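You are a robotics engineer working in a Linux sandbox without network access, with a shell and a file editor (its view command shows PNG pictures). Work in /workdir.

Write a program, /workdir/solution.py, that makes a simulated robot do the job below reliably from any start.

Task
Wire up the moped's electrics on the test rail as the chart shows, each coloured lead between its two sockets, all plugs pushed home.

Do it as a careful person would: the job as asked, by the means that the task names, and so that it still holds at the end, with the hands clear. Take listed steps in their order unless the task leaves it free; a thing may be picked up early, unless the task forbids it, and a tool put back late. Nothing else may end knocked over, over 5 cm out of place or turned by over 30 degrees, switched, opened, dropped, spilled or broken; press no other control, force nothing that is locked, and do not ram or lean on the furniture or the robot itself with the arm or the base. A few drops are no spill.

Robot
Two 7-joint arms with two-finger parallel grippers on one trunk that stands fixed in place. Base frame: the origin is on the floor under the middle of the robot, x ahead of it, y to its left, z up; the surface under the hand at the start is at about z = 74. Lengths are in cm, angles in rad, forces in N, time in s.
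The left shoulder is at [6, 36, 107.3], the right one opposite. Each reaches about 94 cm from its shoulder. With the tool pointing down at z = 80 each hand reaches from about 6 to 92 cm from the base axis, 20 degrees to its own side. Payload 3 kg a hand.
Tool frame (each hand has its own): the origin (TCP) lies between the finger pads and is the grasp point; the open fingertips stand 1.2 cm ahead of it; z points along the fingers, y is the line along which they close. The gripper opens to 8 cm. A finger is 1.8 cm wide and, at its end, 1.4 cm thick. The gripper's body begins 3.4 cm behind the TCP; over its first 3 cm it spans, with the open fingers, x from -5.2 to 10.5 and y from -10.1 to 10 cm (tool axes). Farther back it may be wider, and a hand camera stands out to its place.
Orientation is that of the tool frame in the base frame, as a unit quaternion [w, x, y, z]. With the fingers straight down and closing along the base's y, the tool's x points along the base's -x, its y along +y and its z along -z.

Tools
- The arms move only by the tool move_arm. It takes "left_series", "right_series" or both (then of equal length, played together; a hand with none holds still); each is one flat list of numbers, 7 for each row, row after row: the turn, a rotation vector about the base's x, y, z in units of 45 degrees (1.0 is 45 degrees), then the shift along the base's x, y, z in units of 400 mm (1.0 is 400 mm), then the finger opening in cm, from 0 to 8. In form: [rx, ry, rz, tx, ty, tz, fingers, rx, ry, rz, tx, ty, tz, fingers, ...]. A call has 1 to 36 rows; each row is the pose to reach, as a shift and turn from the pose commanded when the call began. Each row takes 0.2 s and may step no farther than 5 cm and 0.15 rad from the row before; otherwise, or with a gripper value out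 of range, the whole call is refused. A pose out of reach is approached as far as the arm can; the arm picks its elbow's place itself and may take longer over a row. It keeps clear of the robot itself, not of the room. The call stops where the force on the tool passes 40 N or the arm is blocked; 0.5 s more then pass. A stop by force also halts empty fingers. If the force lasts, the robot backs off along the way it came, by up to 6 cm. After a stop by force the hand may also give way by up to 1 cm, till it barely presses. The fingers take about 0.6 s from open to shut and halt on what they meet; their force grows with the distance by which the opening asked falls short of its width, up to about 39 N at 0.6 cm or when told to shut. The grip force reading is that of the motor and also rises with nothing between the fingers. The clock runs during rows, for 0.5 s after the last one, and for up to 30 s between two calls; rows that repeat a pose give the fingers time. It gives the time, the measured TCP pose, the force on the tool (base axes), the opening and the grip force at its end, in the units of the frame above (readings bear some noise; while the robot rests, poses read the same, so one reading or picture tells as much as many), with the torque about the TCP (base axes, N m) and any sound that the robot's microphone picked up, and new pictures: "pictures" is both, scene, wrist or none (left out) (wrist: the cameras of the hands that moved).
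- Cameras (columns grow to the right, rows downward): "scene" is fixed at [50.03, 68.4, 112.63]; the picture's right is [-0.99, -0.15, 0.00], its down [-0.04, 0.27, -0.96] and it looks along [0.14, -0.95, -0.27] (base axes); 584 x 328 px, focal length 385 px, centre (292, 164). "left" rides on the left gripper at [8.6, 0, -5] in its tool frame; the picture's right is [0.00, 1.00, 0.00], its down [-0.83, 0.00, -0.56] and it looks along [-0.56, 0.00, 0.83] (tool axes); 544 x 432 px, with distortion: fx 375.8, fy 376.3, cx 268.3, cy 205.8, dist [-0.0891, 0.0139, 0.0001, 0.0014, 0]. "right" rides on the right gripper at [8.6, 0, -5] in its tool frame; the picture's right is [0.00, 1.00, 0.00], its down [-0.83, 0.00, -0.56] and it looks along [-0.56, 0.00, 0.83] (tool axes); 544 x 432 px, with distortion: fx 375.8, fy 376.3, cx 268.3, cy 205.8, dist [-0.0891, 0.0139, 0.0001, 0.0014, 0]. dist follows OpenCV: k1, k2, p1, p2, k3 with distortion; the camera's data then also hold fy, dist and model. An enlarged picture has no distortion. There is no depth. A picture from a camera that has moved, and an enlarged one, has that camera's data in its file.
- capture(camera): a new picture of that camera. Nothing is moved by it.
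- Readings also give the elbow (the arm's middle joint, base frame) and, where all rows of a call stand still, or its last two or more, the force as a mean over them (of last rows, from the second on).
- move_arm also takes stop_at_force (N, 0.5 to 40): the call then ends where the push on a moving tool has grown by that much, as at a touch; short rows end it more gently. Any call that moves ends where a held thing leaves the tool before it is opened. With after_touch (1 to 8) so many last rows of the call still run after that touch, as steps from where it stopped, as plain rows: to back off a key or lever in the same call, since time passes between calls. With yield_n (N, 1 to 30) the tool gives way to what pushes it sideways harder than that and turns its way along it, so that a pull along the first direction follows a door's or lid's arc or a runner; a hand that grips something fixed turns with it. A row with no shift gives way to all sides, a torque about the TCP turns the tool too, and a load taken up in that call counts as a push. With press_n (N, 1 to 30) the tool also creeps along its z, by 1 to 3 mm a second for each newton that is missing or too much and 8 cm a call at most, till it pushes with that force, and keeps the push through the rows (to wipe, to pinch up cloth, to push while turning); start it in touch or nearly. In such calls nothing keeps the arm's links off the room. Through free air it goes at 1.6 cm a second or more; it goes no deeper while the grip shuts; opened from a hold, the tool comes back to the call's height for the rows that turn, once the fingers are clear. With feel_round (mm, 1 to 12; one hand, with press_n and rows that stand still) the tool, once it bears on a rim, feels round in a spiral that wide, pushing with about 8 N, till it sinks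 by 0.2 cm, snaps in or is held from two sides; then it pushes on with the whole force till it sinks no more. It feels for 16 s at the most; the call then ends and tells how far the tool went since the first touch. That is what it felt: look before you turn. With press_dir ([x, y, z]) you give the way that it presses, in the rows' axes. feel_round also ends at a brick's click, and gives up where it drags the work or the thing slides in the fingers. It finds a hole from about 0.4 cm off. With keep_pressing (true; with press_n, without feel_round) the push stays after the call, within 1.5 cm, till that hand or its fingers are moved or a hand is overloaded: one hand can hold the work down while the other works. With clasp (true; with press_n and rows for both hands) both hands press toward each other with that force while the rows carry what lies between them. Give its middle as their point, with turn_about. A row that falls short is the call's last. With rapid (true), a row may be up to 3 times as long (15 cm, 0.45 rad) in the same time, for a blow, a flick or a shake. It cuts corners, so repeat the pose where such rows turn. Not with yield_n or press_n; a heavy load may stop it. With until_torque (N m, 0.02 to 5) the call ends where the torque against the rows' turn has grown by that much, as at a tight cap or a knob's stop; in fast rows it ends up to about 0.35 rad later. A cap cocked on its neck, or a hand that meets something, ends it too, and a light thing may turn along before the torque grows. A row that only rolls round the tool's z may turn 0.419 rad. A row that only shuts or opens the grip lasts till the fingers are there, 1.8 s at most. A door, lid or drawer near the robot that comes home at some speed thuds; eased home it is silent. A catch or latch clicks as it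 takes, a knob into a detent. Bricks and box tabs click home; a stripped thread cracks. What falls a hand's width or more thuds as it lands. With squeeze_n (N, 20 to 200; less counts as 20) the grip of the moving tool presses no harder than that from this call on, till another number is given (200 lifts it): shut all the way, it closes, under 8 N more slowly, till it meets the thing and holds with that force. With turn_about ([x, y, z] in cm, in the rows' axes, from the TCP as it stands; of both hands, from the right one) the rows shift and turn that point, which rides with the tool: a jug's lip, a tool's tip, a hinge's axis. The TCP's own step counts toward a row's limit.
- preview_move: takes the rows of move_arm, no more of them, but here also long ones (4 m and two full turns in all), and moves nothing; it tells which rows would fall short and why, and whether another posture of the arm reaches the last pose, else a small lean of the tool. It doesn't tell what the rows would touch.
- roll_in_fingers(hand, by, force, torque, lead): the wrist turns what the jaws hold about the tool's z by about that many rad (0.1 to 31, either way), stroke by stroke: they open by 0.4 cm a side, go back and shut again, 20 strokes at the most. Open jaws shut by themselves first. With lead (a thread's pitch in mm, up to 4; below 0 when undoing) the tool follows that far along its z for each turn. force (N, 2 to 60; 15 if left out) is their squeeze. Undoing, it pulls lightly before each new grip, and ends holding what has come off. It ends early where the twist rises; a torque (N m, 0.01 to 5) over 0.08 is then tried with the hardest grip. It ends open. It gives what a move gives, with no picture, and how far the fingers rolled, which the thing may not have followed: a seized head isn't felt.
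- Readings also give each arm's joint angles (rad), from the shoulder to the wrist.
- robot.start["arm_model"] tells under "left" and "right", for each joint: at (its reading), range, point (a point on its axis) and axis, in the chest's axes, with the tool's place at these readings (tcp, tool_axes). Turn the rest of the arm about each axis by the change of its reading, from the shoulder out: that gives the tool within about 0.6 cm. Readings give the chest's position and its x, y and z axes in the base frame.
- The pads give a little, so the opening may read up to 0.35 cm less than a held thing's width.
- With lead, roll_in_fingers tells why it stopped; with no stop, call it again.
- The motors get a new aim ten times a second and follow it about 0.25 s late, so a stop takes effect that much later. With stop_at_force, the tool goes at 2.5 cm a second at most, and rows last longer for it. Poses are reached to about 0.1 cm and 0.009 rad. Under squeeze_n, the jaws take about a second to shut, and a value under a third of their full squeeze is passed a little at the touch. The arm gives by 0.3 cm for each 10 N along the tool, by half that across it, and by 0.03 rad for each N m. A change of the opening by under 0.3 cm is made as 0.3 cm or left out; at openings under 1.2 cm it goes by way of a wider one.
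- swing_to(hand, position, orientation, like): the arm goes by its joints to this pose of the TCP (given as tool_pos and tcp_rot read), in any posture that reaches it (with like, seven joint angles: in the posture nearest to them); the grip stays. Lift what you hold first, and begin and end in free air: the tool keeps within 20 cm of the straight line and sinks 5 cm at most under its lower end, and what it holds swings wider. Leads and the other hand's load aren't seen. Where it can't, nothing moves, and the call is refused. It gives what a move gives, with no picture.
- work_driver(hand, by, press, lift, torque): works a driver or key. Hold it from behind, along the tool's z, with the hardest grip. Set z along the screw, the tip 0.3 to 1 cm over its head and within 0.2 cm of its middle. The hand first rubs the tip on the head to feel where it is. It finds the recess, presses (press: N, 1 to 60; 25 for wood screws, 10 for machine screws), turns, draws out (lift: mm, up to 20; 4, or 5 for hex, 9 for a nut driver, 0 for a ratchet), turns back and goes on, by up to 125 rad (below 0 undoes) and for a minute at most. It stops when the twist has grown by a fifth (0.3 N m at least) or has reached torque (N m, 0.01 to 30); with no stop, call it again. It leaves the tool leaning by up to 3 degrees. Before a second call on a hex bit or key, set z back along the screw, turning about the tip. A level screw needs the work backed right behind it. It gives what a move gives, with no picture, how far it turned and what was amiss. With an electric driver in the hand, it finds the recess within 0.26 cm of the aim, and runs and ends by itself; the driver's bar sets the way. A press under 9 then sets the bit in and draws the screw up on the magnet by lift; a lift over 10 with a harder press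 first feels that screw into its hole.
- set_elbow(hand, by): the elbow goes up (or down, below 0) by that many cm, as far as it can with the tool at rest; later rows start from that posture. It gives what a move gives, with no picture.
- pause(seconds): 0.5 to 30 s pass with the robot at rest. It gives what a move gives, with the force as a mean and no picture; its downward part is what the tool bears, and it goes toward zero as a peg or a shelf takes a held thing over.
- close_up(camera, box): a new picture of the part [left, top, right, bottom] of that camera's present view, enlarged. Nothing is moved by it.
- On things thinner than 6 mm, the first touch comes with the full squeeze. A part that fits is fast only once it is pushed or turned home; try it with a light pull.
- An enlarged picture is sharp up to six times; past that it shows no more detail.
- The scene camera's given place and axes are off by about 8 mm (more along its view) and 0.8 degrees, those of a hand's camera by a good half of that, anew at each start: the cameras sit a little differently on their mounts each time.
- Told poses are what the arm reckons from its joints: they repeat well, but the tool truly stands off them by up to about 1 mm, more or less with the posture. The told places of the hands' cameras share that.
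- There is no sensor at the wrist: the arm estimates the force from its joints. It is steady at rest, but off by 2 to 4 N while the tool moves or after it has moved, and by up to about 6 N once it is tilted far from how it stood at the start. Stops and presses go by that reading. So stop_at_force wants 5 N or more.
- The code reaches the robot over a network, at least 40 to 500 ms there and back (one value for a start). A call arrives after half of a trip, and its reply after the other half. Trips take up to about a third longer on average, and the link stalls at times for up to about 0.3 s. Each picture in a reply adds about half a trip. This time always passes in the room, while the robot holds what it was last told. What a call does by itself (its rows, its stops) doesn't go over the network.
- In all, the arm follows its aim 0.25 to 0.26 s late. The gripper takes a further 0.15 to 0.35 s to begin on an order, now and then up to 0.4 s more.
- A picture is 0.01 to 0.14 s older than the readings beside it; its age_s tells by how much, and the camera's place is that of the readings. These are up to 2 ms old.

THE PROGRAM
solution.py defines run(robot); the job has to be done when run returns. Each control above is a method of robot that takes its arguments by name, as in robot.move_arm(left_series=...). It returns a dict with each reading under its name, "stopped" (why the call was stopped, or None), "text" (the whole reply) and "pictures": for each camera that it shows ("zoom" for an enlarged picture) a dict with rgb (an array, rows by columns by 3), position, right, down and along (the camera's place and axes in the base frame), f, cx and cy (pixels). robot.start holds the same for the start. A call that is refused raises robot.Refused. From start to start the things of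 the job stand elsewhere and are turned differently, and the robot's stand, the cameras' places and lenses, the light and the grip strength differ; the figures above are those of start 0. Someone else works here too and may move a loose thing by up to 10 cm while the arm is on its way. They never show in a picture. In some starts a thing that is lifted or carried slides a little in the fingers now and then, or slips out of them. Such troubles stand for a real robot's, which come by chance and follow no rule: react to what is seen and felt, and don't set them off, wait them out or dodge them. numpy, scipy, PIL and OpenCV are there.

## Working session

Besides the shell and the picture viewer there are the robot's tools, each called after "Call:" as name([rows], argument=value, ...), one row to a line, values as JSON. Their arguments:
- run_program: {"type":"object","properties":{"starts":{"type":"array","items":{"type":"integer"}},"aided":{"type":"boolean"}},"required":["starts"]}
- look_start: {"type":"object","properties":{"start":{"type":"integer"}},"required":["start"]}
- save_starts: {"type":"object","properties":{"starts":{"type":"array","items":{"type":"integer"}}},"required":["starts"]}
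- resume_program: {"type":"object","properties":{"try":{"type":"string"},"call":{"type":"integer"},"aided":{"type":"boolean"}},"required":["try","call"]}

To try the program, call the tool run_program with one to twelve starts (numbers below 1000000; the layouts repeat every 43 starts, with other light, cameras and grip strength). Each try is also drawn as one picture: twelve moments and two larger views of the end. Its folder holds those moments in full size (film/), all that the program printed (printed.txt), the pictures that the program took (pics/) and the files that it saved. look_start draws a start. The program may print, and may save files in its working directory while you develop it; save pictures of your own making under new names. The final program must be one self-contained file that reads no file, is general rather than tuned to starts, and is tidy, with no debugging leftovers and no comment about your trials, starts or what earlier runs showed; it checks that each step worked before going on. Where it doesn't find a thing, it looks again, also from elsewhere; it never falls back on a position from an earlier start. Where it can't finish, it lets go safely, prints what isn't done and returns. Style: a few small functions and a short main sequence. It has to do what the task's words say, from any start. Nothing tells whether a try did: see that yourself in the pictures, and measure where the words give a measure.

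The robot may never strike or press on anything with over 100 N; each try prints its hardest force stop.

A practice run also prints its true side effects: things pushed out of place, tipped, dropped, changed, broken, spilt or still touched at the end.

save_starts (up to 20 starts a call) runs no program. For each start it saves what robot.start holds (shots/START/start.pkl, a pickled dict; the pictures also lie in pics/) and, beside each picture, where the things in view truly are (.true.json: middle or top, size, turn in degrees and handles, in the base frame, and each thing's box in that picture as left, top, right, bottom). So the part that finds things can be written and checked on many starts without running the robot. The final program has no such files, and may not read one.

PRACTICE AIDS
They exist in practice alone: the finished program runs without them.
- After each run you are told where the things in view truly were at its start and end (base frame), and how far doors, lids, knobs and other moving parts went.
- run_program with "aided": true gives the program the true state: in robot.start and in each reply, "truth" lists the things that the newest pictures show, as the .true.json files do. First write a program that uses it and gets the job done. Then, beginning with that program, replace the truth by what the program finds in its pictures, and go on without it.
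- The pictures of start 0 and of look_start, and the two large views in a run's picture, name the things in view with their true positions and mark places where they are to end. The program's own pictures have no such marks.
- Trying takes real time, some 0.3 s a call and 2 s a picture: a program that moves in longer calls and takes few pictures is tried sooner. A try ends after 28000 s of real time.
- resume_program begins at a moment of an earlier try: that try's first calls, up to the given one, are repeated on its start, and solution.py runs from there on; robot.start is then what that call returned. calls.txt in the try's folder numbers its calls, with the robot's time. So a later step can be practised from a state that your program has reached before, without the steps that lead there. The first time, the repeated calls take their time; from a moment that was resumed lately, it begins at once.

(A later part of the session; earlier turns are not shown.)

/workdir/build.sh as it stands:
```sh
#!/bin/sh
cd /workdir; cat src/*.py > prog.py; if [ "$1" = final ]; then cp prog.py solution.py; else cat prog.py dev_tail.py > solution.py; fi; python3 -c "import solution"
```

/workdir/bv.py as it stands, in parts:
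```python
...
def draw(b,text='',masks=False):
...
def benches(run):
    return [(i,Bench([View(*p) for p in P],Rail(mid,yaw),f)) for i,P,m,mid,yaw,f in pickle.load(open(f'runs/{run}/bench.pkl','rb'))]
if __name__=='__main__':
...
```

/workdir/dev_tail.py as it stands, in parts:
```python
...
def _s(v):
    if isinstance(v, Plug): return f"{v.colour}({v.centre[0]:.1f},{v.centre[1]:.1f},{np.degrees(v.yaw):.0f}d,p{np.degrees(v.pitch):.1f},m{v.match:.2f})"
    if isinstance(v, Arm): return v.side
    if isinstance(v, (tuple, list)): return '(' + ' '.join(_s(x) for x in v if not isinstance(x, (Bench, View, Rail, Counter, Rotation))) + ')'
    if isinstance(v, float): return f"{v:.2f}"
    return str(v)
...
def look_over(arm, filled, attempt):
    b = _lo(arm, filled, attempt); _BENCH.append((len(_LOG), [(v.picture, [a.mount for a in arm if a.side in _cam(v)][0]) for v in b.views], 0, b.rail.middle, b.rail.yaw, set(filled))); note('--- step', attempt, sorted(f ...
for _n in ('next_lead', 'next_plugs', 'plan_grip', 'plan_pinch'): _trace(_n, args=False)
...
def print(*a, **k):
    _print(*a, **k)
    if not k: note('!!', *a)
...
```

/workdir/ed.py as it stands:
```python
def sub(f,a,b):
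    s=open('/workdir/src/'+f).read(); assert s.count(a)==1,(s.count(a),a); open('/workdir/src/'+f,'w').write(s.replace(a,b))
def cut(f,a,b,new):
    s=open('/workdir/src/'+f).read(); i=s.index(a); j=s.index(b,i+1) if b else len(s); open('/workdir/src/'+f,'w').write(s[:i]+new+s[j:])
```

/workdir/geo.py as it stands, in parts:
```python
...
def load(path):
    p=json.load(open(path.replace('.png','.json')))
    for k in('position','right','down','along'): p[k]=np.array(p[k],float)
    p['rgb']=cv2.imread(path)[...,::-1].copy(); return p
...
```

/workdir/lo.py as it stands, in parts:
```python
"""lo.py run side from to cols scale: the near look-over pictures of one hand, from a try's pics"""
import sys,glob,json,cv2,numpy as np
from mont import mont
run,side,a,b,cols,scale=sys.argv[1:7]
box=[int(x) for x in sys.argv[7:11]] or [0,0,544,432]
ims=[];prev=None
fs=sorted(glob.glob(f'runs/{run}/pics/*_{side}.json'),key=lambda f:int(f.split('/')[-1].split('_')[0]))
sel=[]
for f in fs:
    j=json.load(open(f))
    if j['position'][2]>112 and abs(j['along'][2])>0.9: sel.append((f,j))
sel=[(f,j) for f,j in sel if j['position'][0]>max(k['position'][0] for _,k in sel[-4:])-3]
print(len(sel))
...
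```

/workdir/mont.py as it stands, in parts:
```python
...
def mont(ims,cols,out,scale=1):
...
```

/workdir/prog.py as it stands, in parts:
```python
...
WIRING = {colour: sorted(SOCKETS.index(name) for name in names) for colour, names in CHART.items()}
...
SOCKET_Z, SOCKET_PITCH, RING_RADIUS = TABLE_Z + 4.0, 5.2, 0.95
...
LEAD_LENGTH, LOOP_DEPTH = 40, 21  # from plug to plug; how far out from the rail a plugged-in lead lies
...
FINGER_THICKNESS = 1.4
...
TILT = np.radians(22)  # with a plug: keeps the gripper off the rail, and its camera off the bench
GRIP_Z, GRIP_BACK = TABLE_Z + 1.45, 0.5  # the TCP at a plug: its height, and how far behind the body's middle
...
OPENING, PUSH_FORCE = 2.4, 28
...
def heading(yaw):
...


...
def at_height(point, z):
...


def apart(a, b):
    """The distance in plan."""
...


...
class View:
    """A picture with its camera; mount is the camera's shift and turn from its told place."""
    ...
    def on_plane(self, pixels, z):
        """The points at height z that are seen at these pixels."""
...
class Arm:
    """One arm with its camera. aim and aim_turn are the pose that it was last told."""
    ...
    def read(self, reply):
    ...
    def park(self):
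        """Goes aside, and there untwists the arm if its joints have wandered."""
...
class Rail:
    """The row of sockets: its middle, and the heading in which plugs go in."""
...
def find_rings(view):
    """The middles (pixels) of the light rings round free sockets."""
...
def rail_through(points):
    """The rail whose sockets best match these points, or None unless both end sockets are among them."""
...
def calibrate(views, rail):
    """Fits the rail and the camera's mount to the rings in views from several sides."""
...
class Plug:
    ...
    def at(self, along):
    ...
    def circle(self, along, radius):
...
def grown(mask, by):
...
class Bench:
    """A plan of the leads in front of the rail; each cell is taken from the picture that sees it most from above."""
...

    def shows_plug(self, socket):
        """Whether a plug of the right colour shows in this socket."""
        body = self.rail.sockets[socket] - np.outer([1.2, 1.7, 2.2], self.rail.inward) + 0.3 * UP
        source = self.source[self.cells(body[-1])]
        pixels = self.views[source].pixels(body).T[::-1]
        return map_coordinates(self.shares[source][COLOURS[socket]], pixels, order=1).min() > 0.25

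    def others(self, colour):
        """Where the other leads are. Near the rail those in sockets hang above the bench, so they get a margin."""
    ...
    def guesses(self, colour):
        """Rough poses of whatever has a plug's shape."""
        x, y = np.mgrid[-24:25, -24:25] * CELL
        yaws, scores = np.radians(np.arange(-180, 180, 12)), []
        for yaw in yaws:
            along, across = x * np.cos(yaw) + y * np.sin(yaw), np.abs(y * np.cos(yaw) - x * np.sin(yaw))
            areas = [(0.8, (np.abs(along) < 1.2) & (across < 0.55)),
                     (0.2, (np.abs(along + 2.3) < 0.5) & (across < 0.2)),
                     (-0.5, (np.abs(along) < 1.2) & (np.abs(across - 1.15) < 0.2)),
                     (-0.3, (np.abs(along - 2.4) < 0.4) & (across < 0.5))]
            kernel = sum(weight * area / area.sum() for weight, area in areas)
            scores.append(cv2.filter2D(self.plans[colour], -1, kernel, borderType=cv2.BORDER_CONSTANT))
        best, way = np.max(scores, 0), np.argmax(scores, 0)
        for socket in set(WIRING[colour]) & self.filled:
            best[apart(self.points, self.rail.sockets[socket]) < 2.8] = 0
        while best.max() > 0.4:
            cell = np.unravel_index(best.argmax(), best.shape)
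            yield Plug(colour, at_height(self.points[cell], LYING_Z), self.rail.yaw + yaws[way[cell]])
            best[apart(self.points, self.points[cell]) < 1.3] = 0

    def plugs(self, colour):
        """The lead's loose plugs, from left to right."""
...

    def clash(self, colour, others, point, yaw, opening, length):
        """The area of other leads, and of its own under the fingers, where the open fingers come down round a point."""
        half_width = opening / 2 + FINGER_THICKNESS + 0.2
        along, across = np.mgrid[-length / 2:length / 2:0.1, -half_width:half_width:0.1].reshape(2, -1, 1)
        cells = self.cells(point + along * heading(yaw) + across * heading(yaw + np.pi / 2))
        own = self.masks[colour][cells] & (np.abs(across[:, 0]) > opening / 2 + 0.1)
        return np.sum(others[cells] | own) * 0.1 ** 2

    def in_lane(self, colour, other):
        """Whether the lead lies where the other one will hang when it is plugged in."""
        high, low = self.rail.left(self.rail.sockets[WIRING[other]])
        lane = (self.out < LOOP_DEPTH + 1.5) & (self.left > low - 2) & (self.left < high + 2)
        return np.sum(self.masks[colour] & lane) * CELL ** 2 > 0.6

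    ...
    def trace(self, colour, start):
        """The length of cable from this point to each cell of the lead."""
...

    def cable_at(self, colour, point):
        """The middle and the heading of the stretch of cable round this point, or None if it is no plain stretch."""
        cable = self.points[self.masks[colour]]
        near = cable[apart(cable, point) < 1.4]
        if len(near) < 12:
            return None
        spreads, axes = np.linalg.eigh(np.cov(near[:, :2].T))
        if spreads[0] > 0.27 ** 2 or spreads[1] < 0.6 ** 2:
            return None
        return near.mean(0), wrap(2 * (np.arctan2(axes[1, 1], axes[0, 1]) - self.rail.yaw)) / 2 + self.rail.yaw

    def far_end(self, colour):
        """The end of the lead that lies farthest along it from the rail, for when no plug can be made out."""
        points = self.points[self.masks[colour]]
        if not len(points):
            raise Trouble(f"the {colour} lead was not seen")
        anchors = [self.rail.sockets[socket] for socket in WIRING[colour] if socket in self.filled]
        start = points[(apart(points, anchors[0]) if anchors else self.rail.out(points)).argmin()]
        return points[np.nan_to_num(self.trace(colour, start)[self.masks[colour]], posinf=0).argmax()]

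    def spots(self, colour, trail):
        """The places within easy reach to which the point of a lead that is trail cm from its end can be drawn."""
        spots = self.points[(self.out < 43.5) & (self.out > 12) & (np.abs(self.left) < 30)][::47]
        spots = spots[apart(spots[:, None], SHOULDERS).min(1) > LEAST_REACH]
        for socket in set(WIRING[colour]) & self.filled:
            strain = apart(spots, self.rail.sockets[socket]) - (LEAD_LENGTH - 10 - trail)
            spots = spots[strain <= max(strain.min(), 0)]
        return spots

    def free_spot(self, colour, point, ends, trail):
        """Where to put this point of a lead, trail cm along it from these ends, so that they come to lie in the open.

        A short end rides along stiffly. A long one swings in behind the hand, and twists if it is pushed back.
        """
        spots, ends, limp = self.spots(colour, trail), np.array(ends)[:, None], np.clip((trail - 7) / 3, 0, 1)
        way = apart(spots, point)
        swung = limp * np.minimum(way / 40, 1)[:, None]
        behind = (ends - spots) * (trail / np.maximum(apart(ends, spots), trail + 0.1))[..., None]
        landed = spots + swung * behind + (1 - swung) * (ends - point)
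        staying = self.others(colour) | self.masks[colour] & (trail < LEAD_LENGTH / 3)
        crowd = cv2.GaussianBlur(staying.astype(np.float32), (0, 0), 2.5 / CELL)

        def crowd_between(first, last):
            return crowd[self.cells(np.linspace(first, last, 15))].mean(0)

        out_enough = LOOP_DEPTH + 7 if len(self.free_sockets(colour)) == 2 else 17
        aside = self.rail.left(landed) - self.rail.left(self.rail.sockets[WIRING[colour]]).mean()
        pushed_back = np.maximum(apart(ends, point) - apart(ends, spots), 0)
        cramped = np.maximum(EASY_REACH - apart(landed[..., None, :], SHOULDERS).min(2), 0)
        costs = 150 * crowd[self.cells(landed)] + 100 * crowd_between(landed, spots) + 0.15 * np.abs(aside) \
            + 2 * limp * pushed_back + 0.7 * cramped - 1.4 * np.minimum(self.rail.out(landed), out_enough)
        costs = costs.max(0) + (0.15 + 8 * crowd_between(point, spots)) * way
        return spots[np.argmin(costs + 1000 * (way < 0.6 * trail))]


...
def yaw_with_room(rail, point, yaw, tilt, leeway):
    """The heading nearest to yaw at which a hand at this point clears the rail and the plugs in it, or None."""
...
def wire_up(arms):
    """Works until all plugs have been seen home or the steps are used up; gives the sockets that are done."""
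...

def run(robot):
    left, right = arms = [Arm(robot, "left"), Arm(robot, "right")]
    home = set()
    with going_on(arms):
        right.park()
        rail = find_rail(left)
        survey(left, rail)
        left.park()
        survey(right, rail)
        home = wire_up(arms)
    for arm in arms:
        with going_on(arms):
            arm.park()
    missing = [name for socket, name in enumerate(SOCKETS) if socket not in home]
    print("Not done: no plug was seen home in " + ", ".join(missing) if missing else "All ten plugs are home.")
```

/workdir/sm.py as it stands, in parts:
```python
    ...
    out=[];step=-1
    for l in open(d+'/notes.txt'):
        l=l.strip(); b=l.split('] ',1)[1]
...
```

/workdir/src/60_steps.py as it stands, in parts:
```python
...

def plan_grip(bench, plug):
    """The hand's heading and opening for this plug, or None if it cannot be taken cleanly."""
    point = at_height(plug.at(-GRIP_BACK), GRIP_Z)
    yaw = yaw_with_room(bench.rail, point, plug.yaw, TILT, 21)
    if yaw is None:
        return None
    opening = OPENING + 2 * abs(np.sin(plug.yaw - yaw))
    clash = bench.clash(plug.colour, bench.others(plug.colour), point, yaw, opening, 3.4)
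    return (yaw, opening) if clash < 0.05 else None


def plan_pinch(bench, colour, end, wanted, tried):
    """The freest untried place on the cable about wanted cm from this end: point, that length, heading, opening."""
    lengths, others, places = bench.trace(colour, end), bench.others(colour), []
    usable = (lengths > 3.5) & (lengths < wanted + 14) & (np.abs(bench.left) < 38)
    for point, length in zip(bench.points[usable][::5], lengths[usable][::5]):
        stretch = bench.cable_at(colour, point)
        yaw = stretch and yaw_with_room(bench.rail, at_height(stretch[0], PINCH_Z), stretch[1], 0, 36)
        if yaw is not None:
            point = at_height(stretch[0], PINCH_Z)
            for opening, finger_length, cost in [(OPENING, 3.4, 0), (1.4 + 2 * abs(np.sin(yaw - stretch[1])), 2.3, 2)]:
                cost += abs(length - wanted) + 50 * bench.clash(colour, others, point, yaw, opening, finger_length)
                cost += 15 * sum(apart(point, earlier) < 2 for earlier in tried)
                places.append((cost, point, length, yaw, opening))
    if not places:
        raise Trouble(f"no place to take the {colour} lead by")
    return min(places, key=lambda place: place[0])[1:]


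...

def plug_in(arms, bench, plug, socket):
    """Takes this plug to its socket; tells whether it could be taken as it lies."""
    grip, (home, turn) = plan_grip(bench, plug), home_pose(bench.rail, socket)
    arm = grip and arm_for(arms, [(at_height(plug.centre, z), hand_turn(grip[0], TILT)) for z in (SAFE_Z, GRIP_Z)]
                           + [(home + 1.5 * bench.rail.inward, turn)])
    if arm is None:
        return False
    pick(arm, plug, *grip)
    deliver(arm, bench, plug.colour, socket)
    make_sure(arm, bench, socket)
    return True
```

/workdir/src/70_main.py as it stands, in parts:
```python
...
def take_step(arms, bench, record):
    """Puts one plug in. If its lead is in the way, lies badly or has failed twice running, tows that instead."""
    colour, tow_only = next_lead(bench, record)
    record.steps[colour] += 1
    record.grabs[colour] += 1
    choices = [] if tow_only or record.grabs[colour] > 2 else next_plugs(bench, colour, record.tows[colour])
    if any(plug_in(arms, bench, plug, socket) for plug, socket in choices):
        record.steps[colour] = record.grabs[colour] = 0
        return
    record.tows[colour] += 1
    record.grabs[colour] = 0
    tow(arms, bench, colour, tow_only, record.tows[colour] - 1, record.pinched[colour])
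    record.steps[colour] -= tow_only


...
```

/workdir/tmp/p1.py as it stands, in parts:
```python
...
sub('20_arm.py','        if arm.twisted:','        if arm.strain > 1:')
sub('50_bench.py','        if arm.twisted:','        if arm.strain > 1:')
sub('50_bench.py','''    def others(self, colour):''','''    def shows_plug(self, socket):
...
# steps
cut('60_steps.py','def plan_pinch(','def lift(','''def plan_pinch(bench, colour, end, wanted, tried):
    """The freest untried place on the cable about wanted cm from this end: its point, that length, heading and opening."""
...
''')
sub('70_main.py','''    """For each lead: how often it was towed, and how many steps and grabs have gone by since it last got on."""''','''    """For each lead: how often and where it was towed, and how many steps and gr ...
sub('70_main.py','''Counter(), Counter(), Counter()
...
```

View /workdir/tmp/a.png

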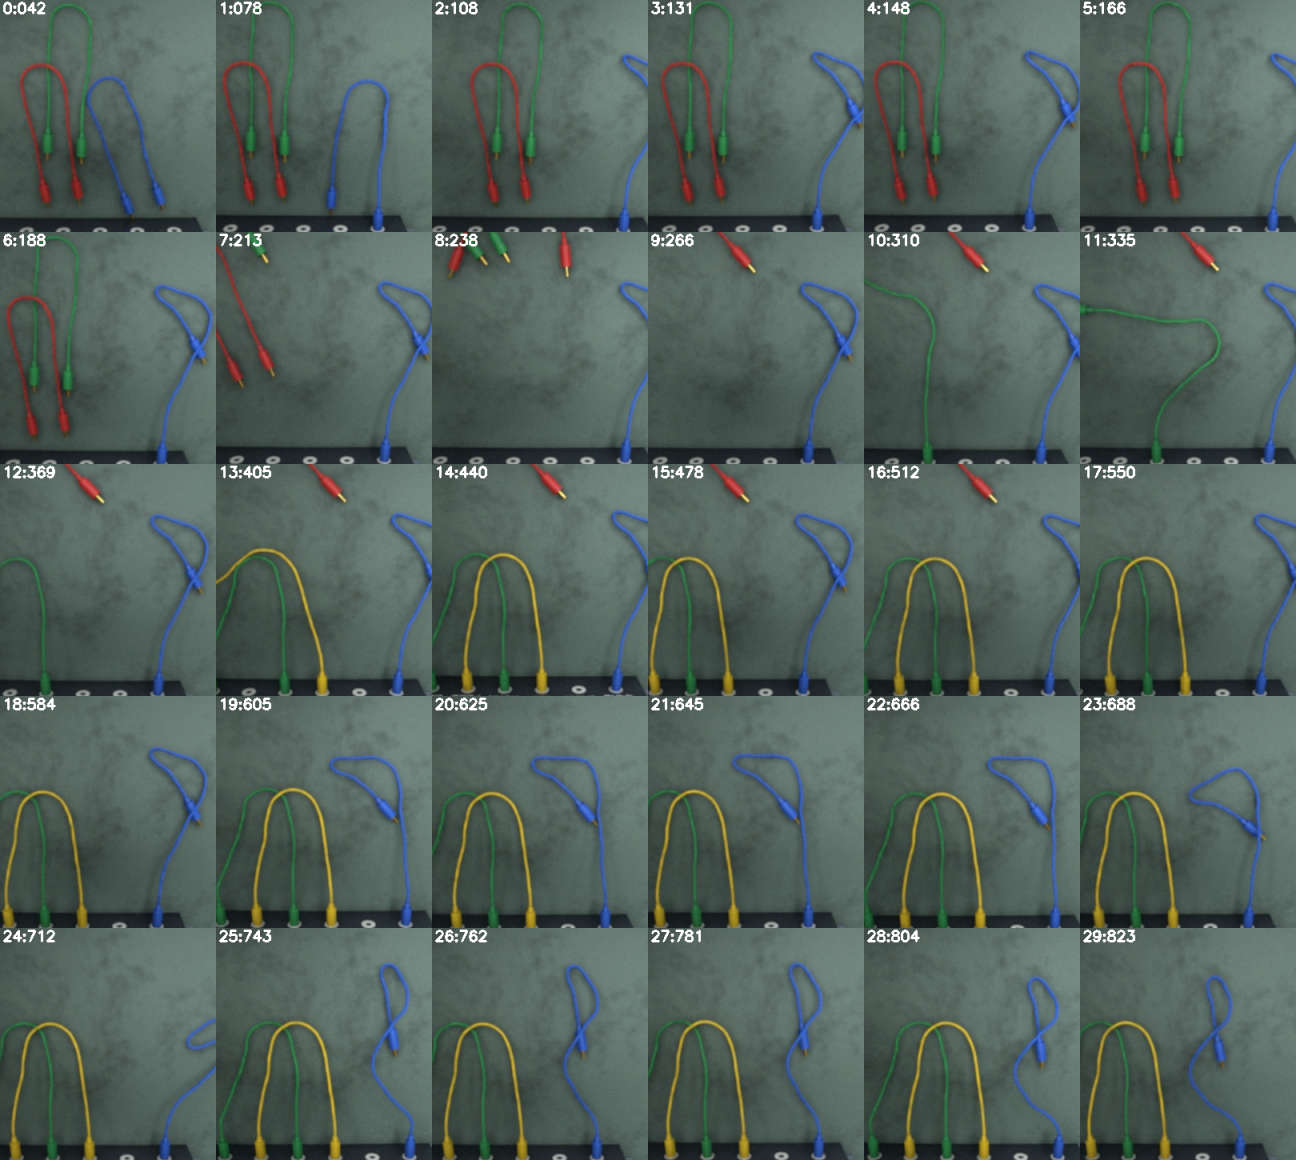

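```bash
cd /workdir && python3 lo.py 026_start1015 left 30 54 6 0.7 170 10 470 310
```

```text
54
```

View /workdir/tmp/a.png

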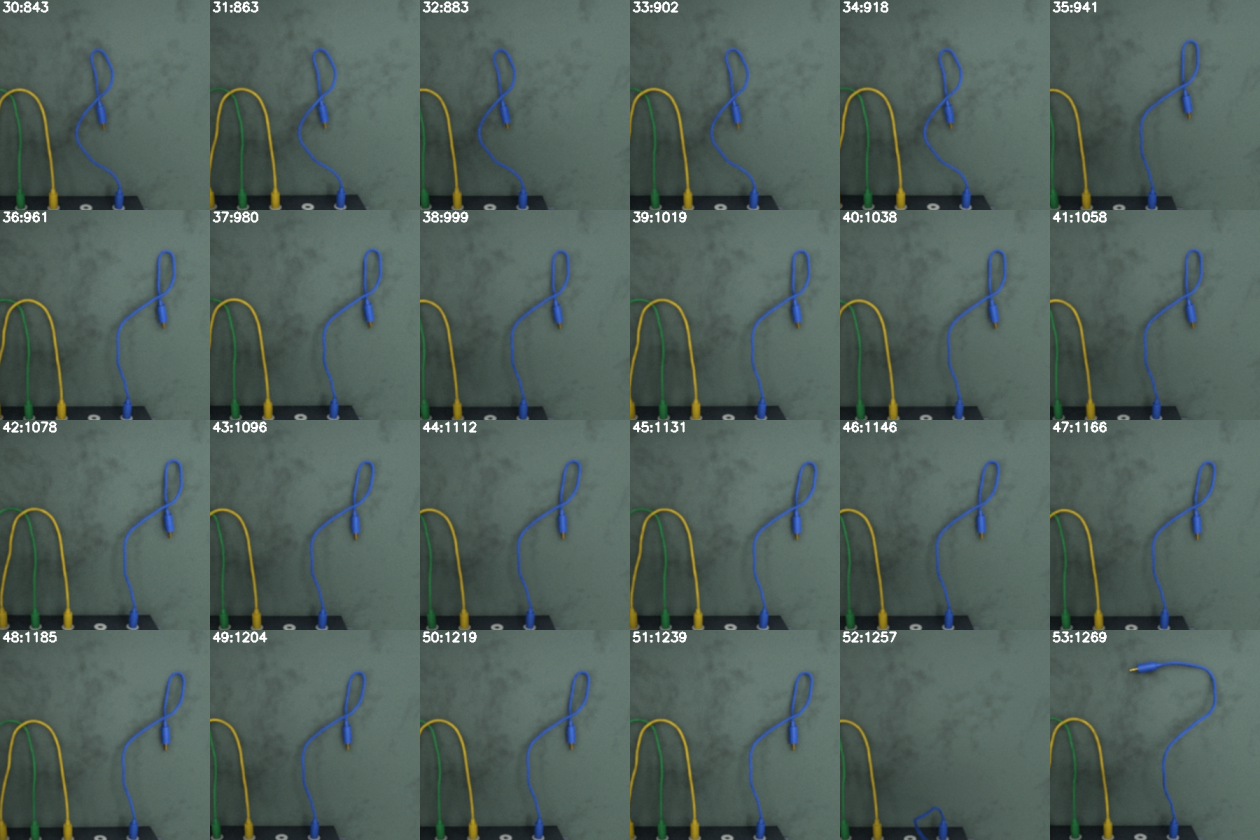

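```bash
cd /workdir && cat mkexp.py; cat mont.py | head -20; python3 - <<'E'
import glob,json,cv2,numpy as np
from mont import mont
fs=sorted(glob.glob('runs/026_start1015/pics/*_left.json'),key=lambda f:int(f.split('/')[-1].split('_')[0]))
ims=[]
for f in fs:
    n=int(f.split('/')[-1].split('_')[0]); j=json.load(open(f))
    if 900<n<1160 and j['position'][2]<100:
        im=cv2.imread(f[:-4]+'png'); im=np.clip(im*(100/np.median(im[...,1])),0,255).astype(np.uint8)
        cv2.putText(im,str(n),(3,26),0,1,(255,255,255),2); ims.append(im); print(n,np.round(j['position'],1),np.round(j['along'],2))
mont(ims,4,'tmp/a.png',0.58)
E
```

```text
import sys,pickle,t8,numpy as np
run,body=sys.argv[1:3]
L=pickle.load(open(f'runs/{run}/log.pkl','rb')); M=t8.mounts(L)
s=open('prog.py').read()+"\nnp.set_printoptions(precision=2,suppress=True,linewidth=200,sign=' ')\nM="+repr({k:(v[0].middle.tolist(),float(v[0].yaw),v[1].tolist()) for k,v in M.items()})+"""
def setup(robot):
    arms=[Arm(robot,'left'),Arm(robot,'right')]
    for a in arms: a.rail=Rail(*M[a.side][:2]); a.mount=np.array(M[a.side][2]); a.opening=0 if a.width<1.5 else OPENING
    return arms
"""+open(body).read()
open('solution.py','w').write(s)
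import sys,cv2,numpy as np
def mont(ims,cols,out,scale=1):
    ims=[cv2.imread(i) if isinstance(i,str) else i for i in ims]
    ims=[cv2.resize(i,None,fx=scale,fy=scale,interpolation=cv2.INTER_AREA if scale<1 else cv2.INTER_CUBIC) for i in ims]
    h=max(i.shape[0] for i in ims);w=max(i.shape[1] for i in ims)
    rows=(len(ims)+cols-1)//cols
    M=np.zeros((rows*h,cols*w,3),np.uint8)
    for k,i in enumerate(ims):
        M[k//cols*h:k//cols*h+i.shape[0],k%cols*w:k%cols*w+i.shape[1]]=i
    cv2.imwrite(out,M)
if __name__=='__main__':
    mont(sys.argv[4:],int(sys.argv[2]),sys.argv[1],float(sys.argv[3]))
914 [59.4 22.4 87.2] [ 0.55  0.13 -0.83]
929 [45.9 23.1 87.2] [ 0.55  0.1  -0.83]
952 [52.4 36.4 87.2] [ 0.35 -0.44 -0.83]
972 [53.2 28.  87.3] [ 0.56 -0.05 -0.83]
991 [52.6 33.1 87.2] [ 0.45 -0.34 -0.83]
1011 [52.5 36.3 87.3] [ 0.35 -0.44 -0.83]
1030 [52.9 33.9 87.2] [ 0.42 -0.37 -0.83]
1049 [52.9 28.2 87.2] [ 0.56 -0.07 -0.82]
1070 [55.4 26.6 87.3] [ 0.56  0.03 -0.83]
1089 [43.6 32.2 87.2] [ 0.56  0.04 -0.83]
1108 [59.5 27.  87.3] [ 0.56  0.06 -0.83]
1123 [52.9 28.8 87.3] [ 0.55 -0.13 -0.83]
1142 [57.6 26.  87.2] [ 0.55  0.09 -0.83]
1157 [52.6 36.6 87.3] [ 0.33 -0.45 -0.83]
```

View /workdir/tmp/a.png

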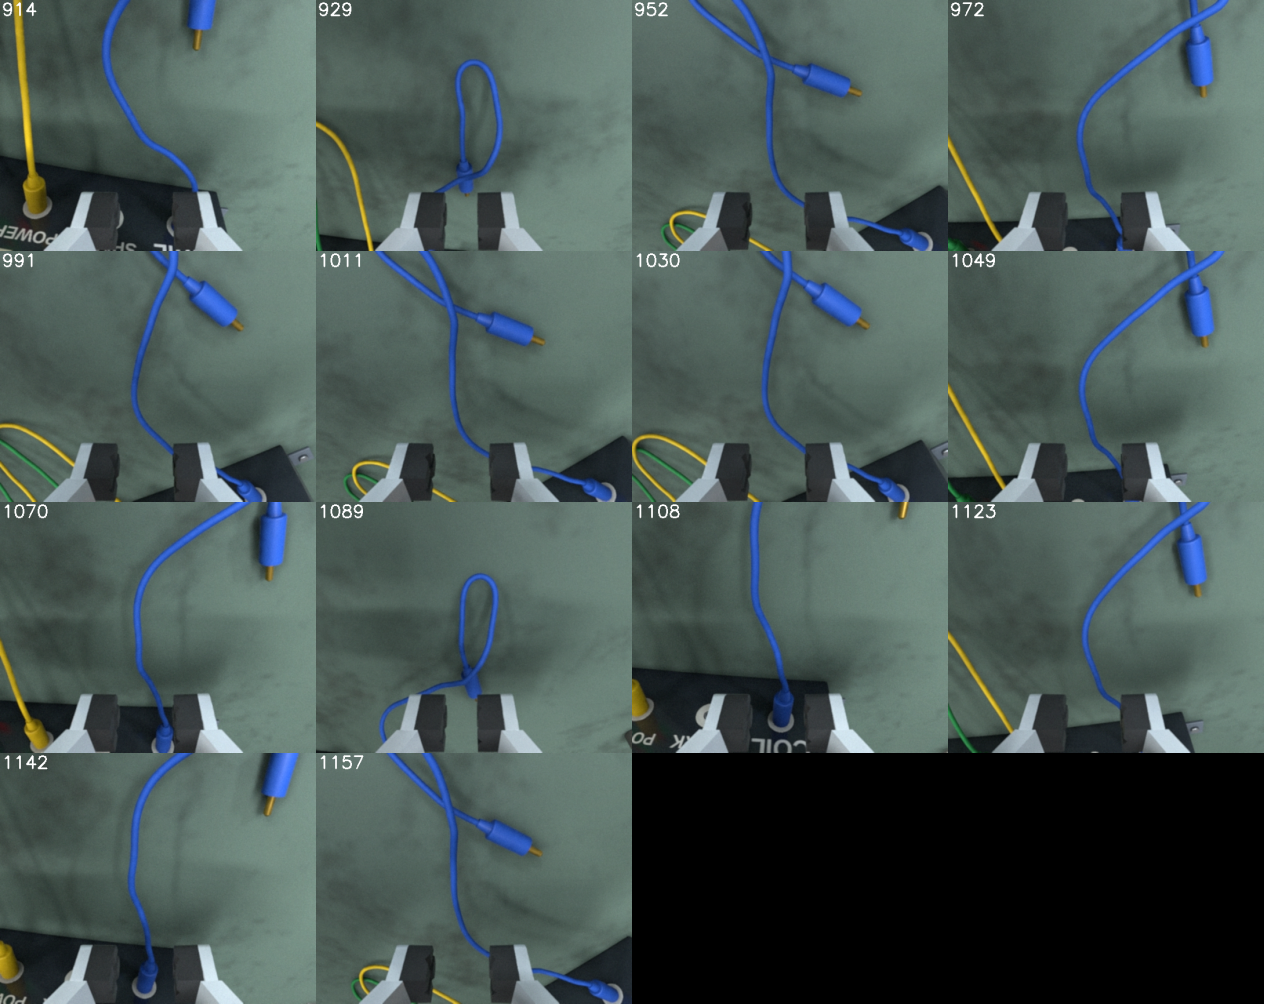

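```bash
cd /workdir && cat > frompics.py <<'E'
"""Rebuilds the calibration and the benches of a try from its pics/ folder."""
import glob,json,cv2,numpy as np
from prog import *
def load(run):
    out=[]
    for f in sorted(glob.glob(f'runs/{run}/pics/*.json'),key=lambda f:int(f.split('/')[-1].split('_')[0])):
        if f.endswith('.true.json'): continue
        n,cam=f.split('/')[-1][:-5].split('_'); j=json.load(open(f)); j['file']=f[:-4]+'png'; out.append((int(n),cam,j))
    return out
def pic(j): return dict(j,rgb=cv2.imread(j['file'])[...,::-1].copy())
def calib(P):
    L=[(n,j) for n,c,j in P if c=='left' and n>0]; R=[(n,j) for n,c,j in P if c=='right' and n>0]
    pts=np.zeros((0,3)); rail=None
    for n,c,j in P:
        if n==0 or c not in('left','zoom'): continue
        v=View(pic(j)); r=find_rings(v)
        if len(r): pts=np.r_[pts,v.on_plane(r,SOCKET_Z)]
        rail=rail_through(pts)
        if rail is not None: break
    return {'left':calibrate([View(pic(j)) for k,j in L if k>n][:5],rail),'right':calibrate([View(pic(j)) for k,j in R][:5],rail)}
def benches(run):
    P=load(run); M=calib(P); rail=M['left'][0]; seq=[]; out=[]
    for n,c,j in P:
        if c in('left','right') and n>0 and j['position'][2]>112 and abs(j['along'][2])>0.9:
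            seq.append((n,c,j))
            if len(seq)==4: out.append(seq); seq=[]
        else: seq=[]
    def make(i):
        b=Bench([View(pic(j),M[c][1]) for n,c,j in out[i]],rail,set()); b.filled={s for s in range(10) if b.shows_plug(s)}; b.last=out[i][-1][0]; return b
    return M,len(out),make
E
python3 - <<'E'
from frompics import *
M,n,make=benches('026_start1015'); print(n,{k:(v[0].middle.round(2),v[1].round(3)) for k,v in M.items()})
for i in [1,2,3,4,5,18,19,23,25,28,30,35,40,51]:
    b=make(i); s=[]
    for p in b.plugs('blue'):
        pt=at_height(p.at(-GRIP_BACK),GRIP_Z); yaw=yaw_with_room(b.rail,pt,p.yaw,TILT,21)
        s.append((p.centre[:2].round(1),round(np.degrees(p.yaw)),round(p.match,2),yaw and (round(b.clash('blue',b.others('blue'),pt,yaw,OPENING,3.4),2))))
    print(i,b.last,sorted(b.filled),s)
E
grep -n "" runs/026_start1015/calls.txt | sed -n '60,100p' | cut -d: -f2 | tr '\n' ';'
```

```text
54 {'left': (array([74.52,  5.18, 77.95]), array([ 0.609, -0.174,  0.521, -0.005,  0.002,  0.002])), 'right': (array([74.5 ,  5.11, 77.98]), array([ 0.087,  0.615, -0.108, -0.005, -0.001, -0.01 ]))}
1 86 [0] [(array([71.3, 22.2]), -3, np.float64(0.87), None)]
2 115 [0] [(array([58.2, 33.5]), 29, np.float64(0.77), np.float64(2.0))]
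3 138 [0] [(array([58.3, 33.5]), 29, np.float64(0.79), np.float64(1.84))]
4 155 [0] [(array([58.2, 33.5]), 30, np.float64(0.77), np.float64(1.85))]
5 172 [0] [(array([58.2, 33.5]), 29, np.float64(0.77), np.float64(1.95))]
18 586 [0, 2, 3, 4, 5, 6, 7, 8, 9] [(array([58.6, 33.3]), 28, np.float64(0.73), np.float64(1.49))]
19 611 [0, 2, 3, 4, 5, 6, 7, 8, 9] [(array([58.8, 25.7]), 44, np.float64(0.86), np.float64(1.13))]
23 695 [0, 2, 3, 4, 5, 6, 7, 8, 9] [(array([60.7, 28.9]), 53, np.float64(0.8), np.float64(1.47))]
25 749 [0, 2, 3, 4, 5, 6, 7, 8, 9] [(array([58.4, 26.1]), 15, np.float64(0.8), np.float64(1.29))]
28 810 [0, 2, 3, 4, 5, 6, 7, 8, 9] [(array([59.9, 25.9]), 11, np.float64(0.89), np.float64(1.48))]
30 849 [0, 2, 3, 4, 5, 6, 7, 8, 9] [(array([59.9, 25.7]), 13, np.float64(0.92), np.float64(1.31))]
35 947 [0, 2, 3, 4, 5, 6, 7, 8, 9] [(array([58.1, 33.9]), 14, np.float64(0.91), np.float64(0.78))]
40 1044 [0, 2, 3, 4, 5, 6, 7, 8, 9] [(array([58.1, 33.9]), 15, np.float64(0.91), np.float64(0.94))]
51 1245 [0, 2, 3, 4, 5, 6, 7, 8, 9] [(array([58.2, 33.6]), 9, np.float64(0.9), np.float64(1.11))]
60 90.0 s move_arm;61 90.3 s close_up;62 92.7 s move_arm;63 93.0 s capture;64 94.8 s move_arm;65 95.1 s capture;66 98.3 s move_arm;67 98.5 s capture;68 100.5 s move_arm;69 100.8 s capture;70 106.1 s move_arm;71 106.3 s preview_move;72 108.8 s move_arm;73 110.2 s move_arm;74 110.5 s capture;75 111.9 s move_arm;76 114.2 s move_arm;77 116.0 s move_arm;78 117.3 s move_arm;79 119.9 s move_arm;80 122.6 s move_arm;81 129.9 s move_arm;82 133.2 s move_arm;83 135.2 s move_arm;84 142.5 s move_arm;85 144.8 s move_arm;86 145.1 s capture;87 146.9 s move_arm;88 147.2 s capture;89 150.0 s move_arm;90 150.2 s capture;91 152.2 s move_arm;92 152.5 s capture;93 157.3 s move_arm;94 157.6 s preview_move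;95 160.1 s move_arm;96 161.7 s move_arm;97 161.9 s capture;98 163.2 s move_arm;99 165.4 s move_arm;100 167.2 s move_arm;
```

```bash
cd /workdir && cp -r src old/src_v6 && python3 - <<'E'
from ed import *
cut('50_bench.py','    def clash(','    def in_lane(','''    def clash(self, colour, others, point, yaw, opening, length):
        """The areas of other leads, and of its own under the fingers, where the open fingers come down at a point."""
        half_width = opening / 2 + FINGER_THICKNESS + 0.2
        along, across = np.mgrid[-length / 2:length / 2:0.1, -half_width:half_width:0.1].reshape(2, -1, 1)
        cells = self.cells(point + along * heading(yaw) + across * heading(yaw + np.pi / 2))
        own = self.masks[colour][cells] & (np.abs(across[:, 0]) > opening / 2 + 0.1)
        return np.sum(others[cells]) * 0.1 ** 2, np.sum(own & ~others[cells]) * 0.1 ** 2

''')
sub('50_bench.py','''    def shows_plug(self, socket):''','''    def anchors(self, colour):
        """The places of the sockets in which the lead is plugged."""
        return [self.rail.sockets[socket] for socket in WIRING[colour] if socket in self.filled]

    def shows_plug(self, socket):''')
sub('50_bench.py','''        for socket in set(WIRING[colour]) & self.filled:
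            best[apart(self.points, self.rail.sockets[socket]) < 2.8] = 0
''','''        for anchor in self.anchors(colour):
            best[apart(self.points, anchor) < 2.8] = 0
''')
sub('50_bench.py','''        anchors = [self.rail.sockets[socket] for socket in WIRING[colour] if socket in self.filled]
        start =''','''        anchors = self.anchors(colour)
        start =''')
sub('50_bench.py','''        for socket in set(WIRING[colour]) & self.filled:
            strain = apart(spots, self.rail.sockets[socket]) - (LEAD_LENGTH - 10 - trail)
''','''        for anchor in self.anchors(colour):
            strain = apart(spots, anchor) - (LEAD_LENGTH - 10 - trail)
''')
sub('50_bench.py','''    def cable_at(self, colour, point):''','''    def aloft(self, colour):
        """The half of the lead next to a plugged-in end; it may arch through the air."""
        starts = [anchor - 2 * self.rail.inward for anchor in self.anchors(colour)]
        return np.any([self.trace(colour, start) < LEAD_LENGTH / 2 for start in starts] or [self.out < 0], 0)

    def cable_at(self, colour, point):''')
sub('60_steps.py','''def plan_grip(bench, plug):
    """The hand's heading and opening for this plug, or None if it cannot be taken cleanly."""''','''def plan_grip(bench, plug, bold):
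    """The hand's heading and opening for this plug, or None. A bold grip may push the plug's own cable aside."""''')
sub('60_steps.py','''    clash = bench.clash(plug.colour, bench.others(plug.colour), point, yaw, opening, 3.4)
    return (yaw, opening) if clash < 0.05 else None
''','''    foreign, own = bench.clash(plug.colour, bench.others(plug.colour), point, yaw, opening, 3.4)
    return (yaw, opening) if foreign + (0 if bold else own) < 0.05 else None
''')
sub('60_steps.py','''    for point, length in zip(bench.points[usable][::5], lengths[usable][::5]):
''','''    for point, length, aloft in zip(*[plan[usable][::5] for plan in (bench.points, lengths, bench.aloft(colour))]):
''')
sub('60_steps.py','''                cost += abs(length - wanted) + 50 * bench.clash(colour, others, point, yaw, opening, finger_length)
                cost += 15 * sum(apart(point, earlier) < 2 for earlier in tried)
''','''                cost += 50 * sum(bench.clash(colour, others, point, yaw, opening, finger_length))
                cost += abs(length - wanted) + 40 * aloft + 15 * sum(apart(point, earlier) < 2 for earlier in tried)
''')
sub('60_steps.py','''def plug_in(arms, bench, plug, socket):''','''def plug_in(arms, bench, plug, socket, bold):''')
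sub('60_steps.py','''plan_grip(bench, plug), home_pose''','''plan_grip(bench, plug, bold), home_pose''')
sub('70_main.py','''plug_in(arms, bench, plug, socket) for''','''plug_in(arms, bench, plug, socket, bold=record.steps[colour] > 2) for''')
E
sed -i 's/,p{np.degrees(v.pitch):.1f}//' dev_tail.py
./build.sh; awk 'length>120{print FILENAME": "FNR": "length}' prog.py
cat > t30.py <<'E'
from frompics import *
from bv import draw
from mont import mont
M,n,make=benches('026_start1015'); ims=[]
for i in [1,2,19,23,25,28,35,51]:
    b=make(i); im=np.ascontiguousarray(draw(b,str(i))[::-1,::-1]); im[:-10][b.aloft('blue')]=(255,0,255)
    end=b.plugs('blue')[0].centre
    for w,c in((5,(0,255,255)),(9,(0,255,0)),(13,(0,0,255))):
        try: pt,tr,yaw,op=plan_pinch(b,'blue',end,w,[])
        except Trouble as e: print(i,w,e); continue
        sp=b.free_spot('blue',pt,[end],tr)
        q=lambda p:tuple(int(x) for x in b.cells(p)[::-1])
        cv2.circle(im,q(pt),5,c,1); cv2.arrowedLine(im,q(pt),q(sp),c,1,tipLength=0.1)
    ims.append(np.ascontiguousarray(im[::-1,::-1][:260,:280]))
mont(ims,4,'tmp/a.png',1.1)
E
python3 t30.py
```

```text
(no output)
```

View /workdir/tmp/a.png

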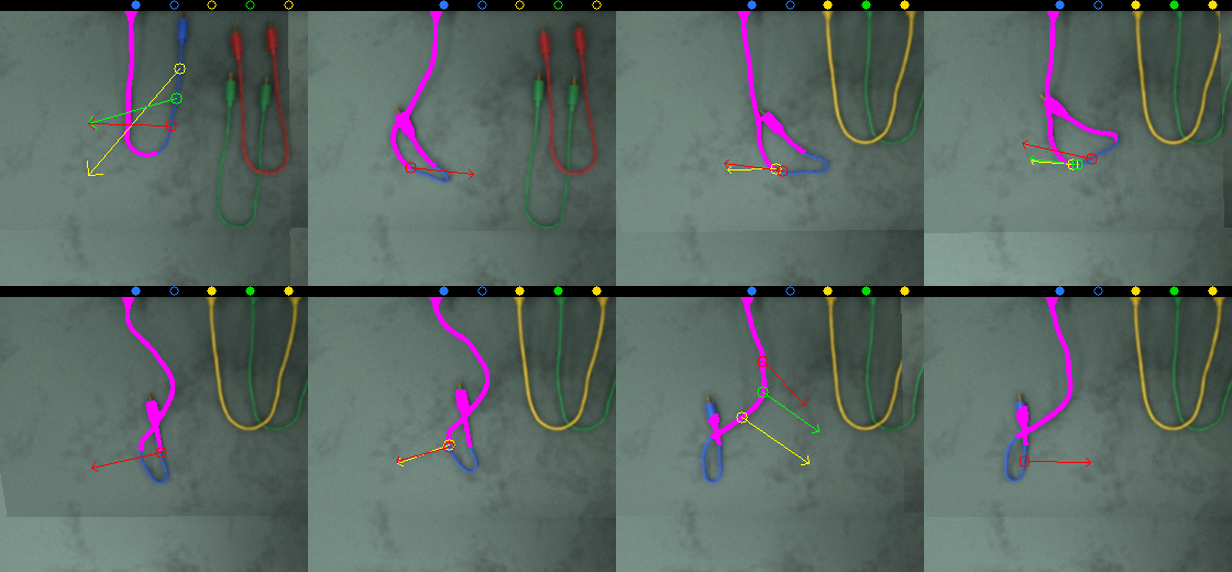

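```bash
cd /workdir && python3 - <<'E'
from ed import *
sub('60_steps.py','''    for point, length, aloft in zip(*[plan[usable][::5] for plan in (bench.points, lengths, bench.aloft(colour))]):
''','''    for point, length in zip(bench.points[usable][::5], lengths[usable][::5]):
''')
sub('60_steps.py',''' + 40 * aloft''','')
cut('50_bench.py','    def aloft(','    def cable_at(','')
sub('50_bench.py','''        return spots

''','''        return spots

    def curls(self, colour, point, spots):
        """For each spot, whether the way there crosses the lead's own plugged-in half, which would curl it up."""
        crossed = np.zeros(len(spots), bool)
        for anchor in self.anchors(colour):
            half = grown(self.trace(colour, anchor - 2 * self.rail.inward) < LOOP_DEPTH - 6, 1.5)
            crossed |= half[self.cells(np.linspace(point, spots, 25))].any(0)
        return crossed

''')
sub('50_bench.py','''        costs = costs.max(0) + (0.15 + 8 * crowd_between(point, spots)) * way
''','''        costs = costs.max(0) + (0.15 + 8 * crowd_between(point, spots)) * way + 25 * self.curls(colour, point, spots)
''')
E
./build.sh; awk 'length>120{print FILENAME": "FNR": "length}' prog.py; cp old/final_candidate_1.py oldprog.py
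cat > t31.py <<'E'
import sys,re,glob,pickle
from frompics import *
import oldprog
from bv import draw
from mont import mont
ims=[]; tot=0
def case(b,colour,name):
    global tot
    ends=sorted([p.centre for p in b.plugs(colour)] or [b.far_end(colour)],key=b.rail.out)
    try: pt,tr,yaw,op=plan_pinch(b,colour,ends[0],5,[])
    except Trouble: return
    new=b.free_spot(colour,pt,ends[:1],tr); c=b.curls; b.curls=lambda *a:0; old=b.free_spot(colour,pt,ends[:1],tr); b.curls=c; tot+=1
    if apart(new,old)<1: return
    im=np.ascontiguousarray(draw(b,'')[::-1,::-1]); q=lambda p:tuple(int(x) for x in b.cells(p)[::-1])
    cv2.arrowedLine(im,q(pt),q(old),(0,0,255),2,tipLength=0.1); cv2.arrowedLine(im,q(pt),q(new),(255,255,0),2,tipLength=0.1)
    x=int(np.clip(im.shape[1]-q(pt)[0]-150,0,im.shape[1]-300)); im=np.ascontiguousarray(im[::-1,::-1][:250,x:x+300]); cv2.putText(im,name,(3,244),0,0.6,(255,255,255),2); ims.append(im)
M,n,make=benches('026_start1015'); case(make(1),'blue','1015')
for d in sorted(glob.glob('runs/02[0-4]_*')):
    try: B=pickle.load(open(d+'/bench.pkl','rb')); T=open(d+'/notes.txt').read().split('--- step')[1:]
    except Exception: continue
    for (i,P,m,mid,yaw,f),t in zip(B,T):
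        g=re.search(r'next_lead\s+-> \((\w+)',t)
        if g and 'plan_pinch' in t and len(set(WIRING[g[1]])&f)==1:
            case(Bench([View(*p) for p in P],Rail(mid,yaw),f),g[1],d[5:].replace('_start','/')+' '+g[1])
print(tot,len(ims)); mont(ims[:24],6,'tmp/a.png',0.72)
E
time python3 t31.py
```

```text
118 10
real	2m30.441s
user	2m26.208s
sys	0m5.681s
```

View /workdir/tmp/a.png

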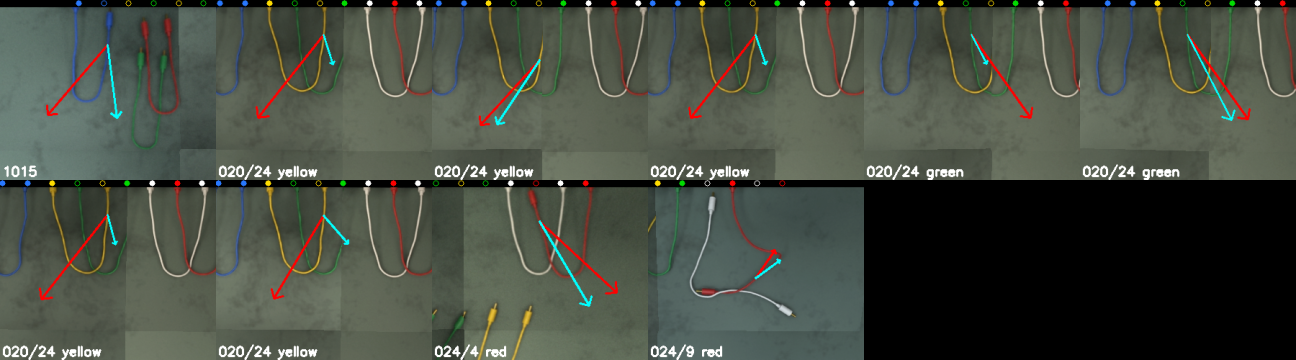

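```bash
cd /workdir && python3 - <<'E'
from ed import *
sub('50_bench.py','LOOP_DEPTH - 6, 1.5)','LOOP_DEPTH - 6, 0.75)')
sub('50_bench.py','25 * self.curls','12 * self.curls')
E
./build.sh; time python3 t31.py
python3 - <<'E'
import re
L=[l.split() for l in open('/workdir/runs/026_start1015/calls.txt')]
s=''.join({'move_arm':'m','capture':'c'}.get(l[-1],'x') for l in L)
print(L[0],[(k,int(L[m.start()][0])) for k,m in enumerate(re.finditer('mcmcmcmc(?!mc)',s))])
E
```

```text
118 22
['1', '2.7', 's', 'move_arm'] [(0, 8), (1, 29), (2, 62), (3, 85), (4, 104), (5, 119), (6, 134), (7, 154), (8, 176), (9, 198), (10, 220), (11, 265), (12, 288), (13, 321), (14, 355), (15, 388), (16, 421), (17, 454), (18, 490), (19, 523), (20, 547), (21, 567), (22, 586), (23, 606), (24, 628), (25, 651), (26, 681), (27, 699), (28, 718), (29, 740), (30, 759), (31, 778), (32, 798), (33, 817), (34, 836), (35, 851), (36, 874), (37, 893), (38, 912), (39, 931), (40, 950), (41, 969), (42, 988), (43, 1008), (44, 1026), (45, 1041), (46, 1060), (47, 1075), (48, 1094), (49, 1113), (50, 1132), (51, 1147), (52, 1166), (53, 1192)]
real	2m11.786s
user	2m8.451s
sys	0m4.931s
```

View /workdir/tmp/a.png

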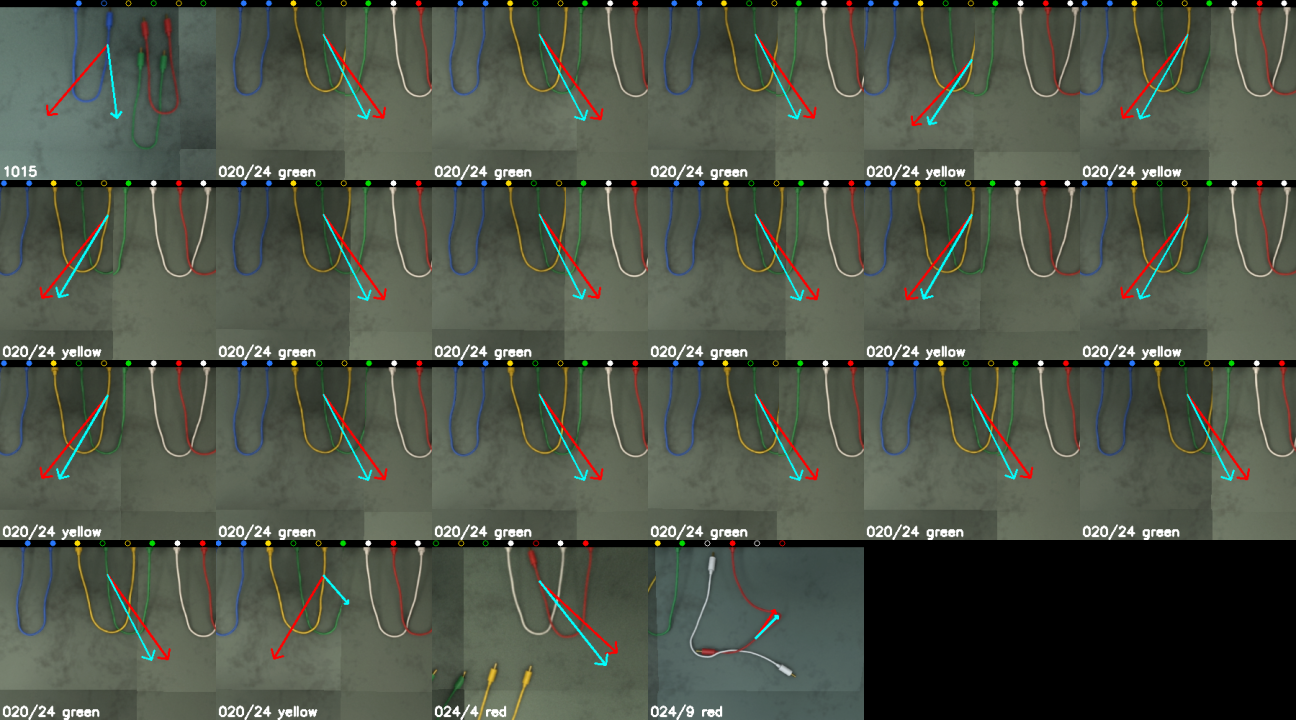

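```bash
cd /workdir && cat > mkres.py <<'E'
"""mkres.py run: solution.py that goes on with wire_up from a moment of that try"""
import sys
from frompics import *
M=calib(load(sys.argv[1]))
s=open('prog.py').read()+"\nM="+repr({k:(v[0].middle.tolist(),float(v[0].yaw),v[1].tolist()) for k,v in M.items()})+"""
def run(robot):
    arms=[Arm(robot,'left'),Arm(robot,'right')]
    for a in arms: a.rail=Rail(*M[a.side][:2]); a.mount=np.array(M[a.side][2]); a.opening=OPENING
    print(sorted(wire_up(arms)))
    for a in arms: a.park()
"""+open('dev_tail.py').read()
open('solution.py','w').write(s)
E
python3 mkres.py 026_start1015 && python3 -c "import solution"
```

```text
(no output)
```

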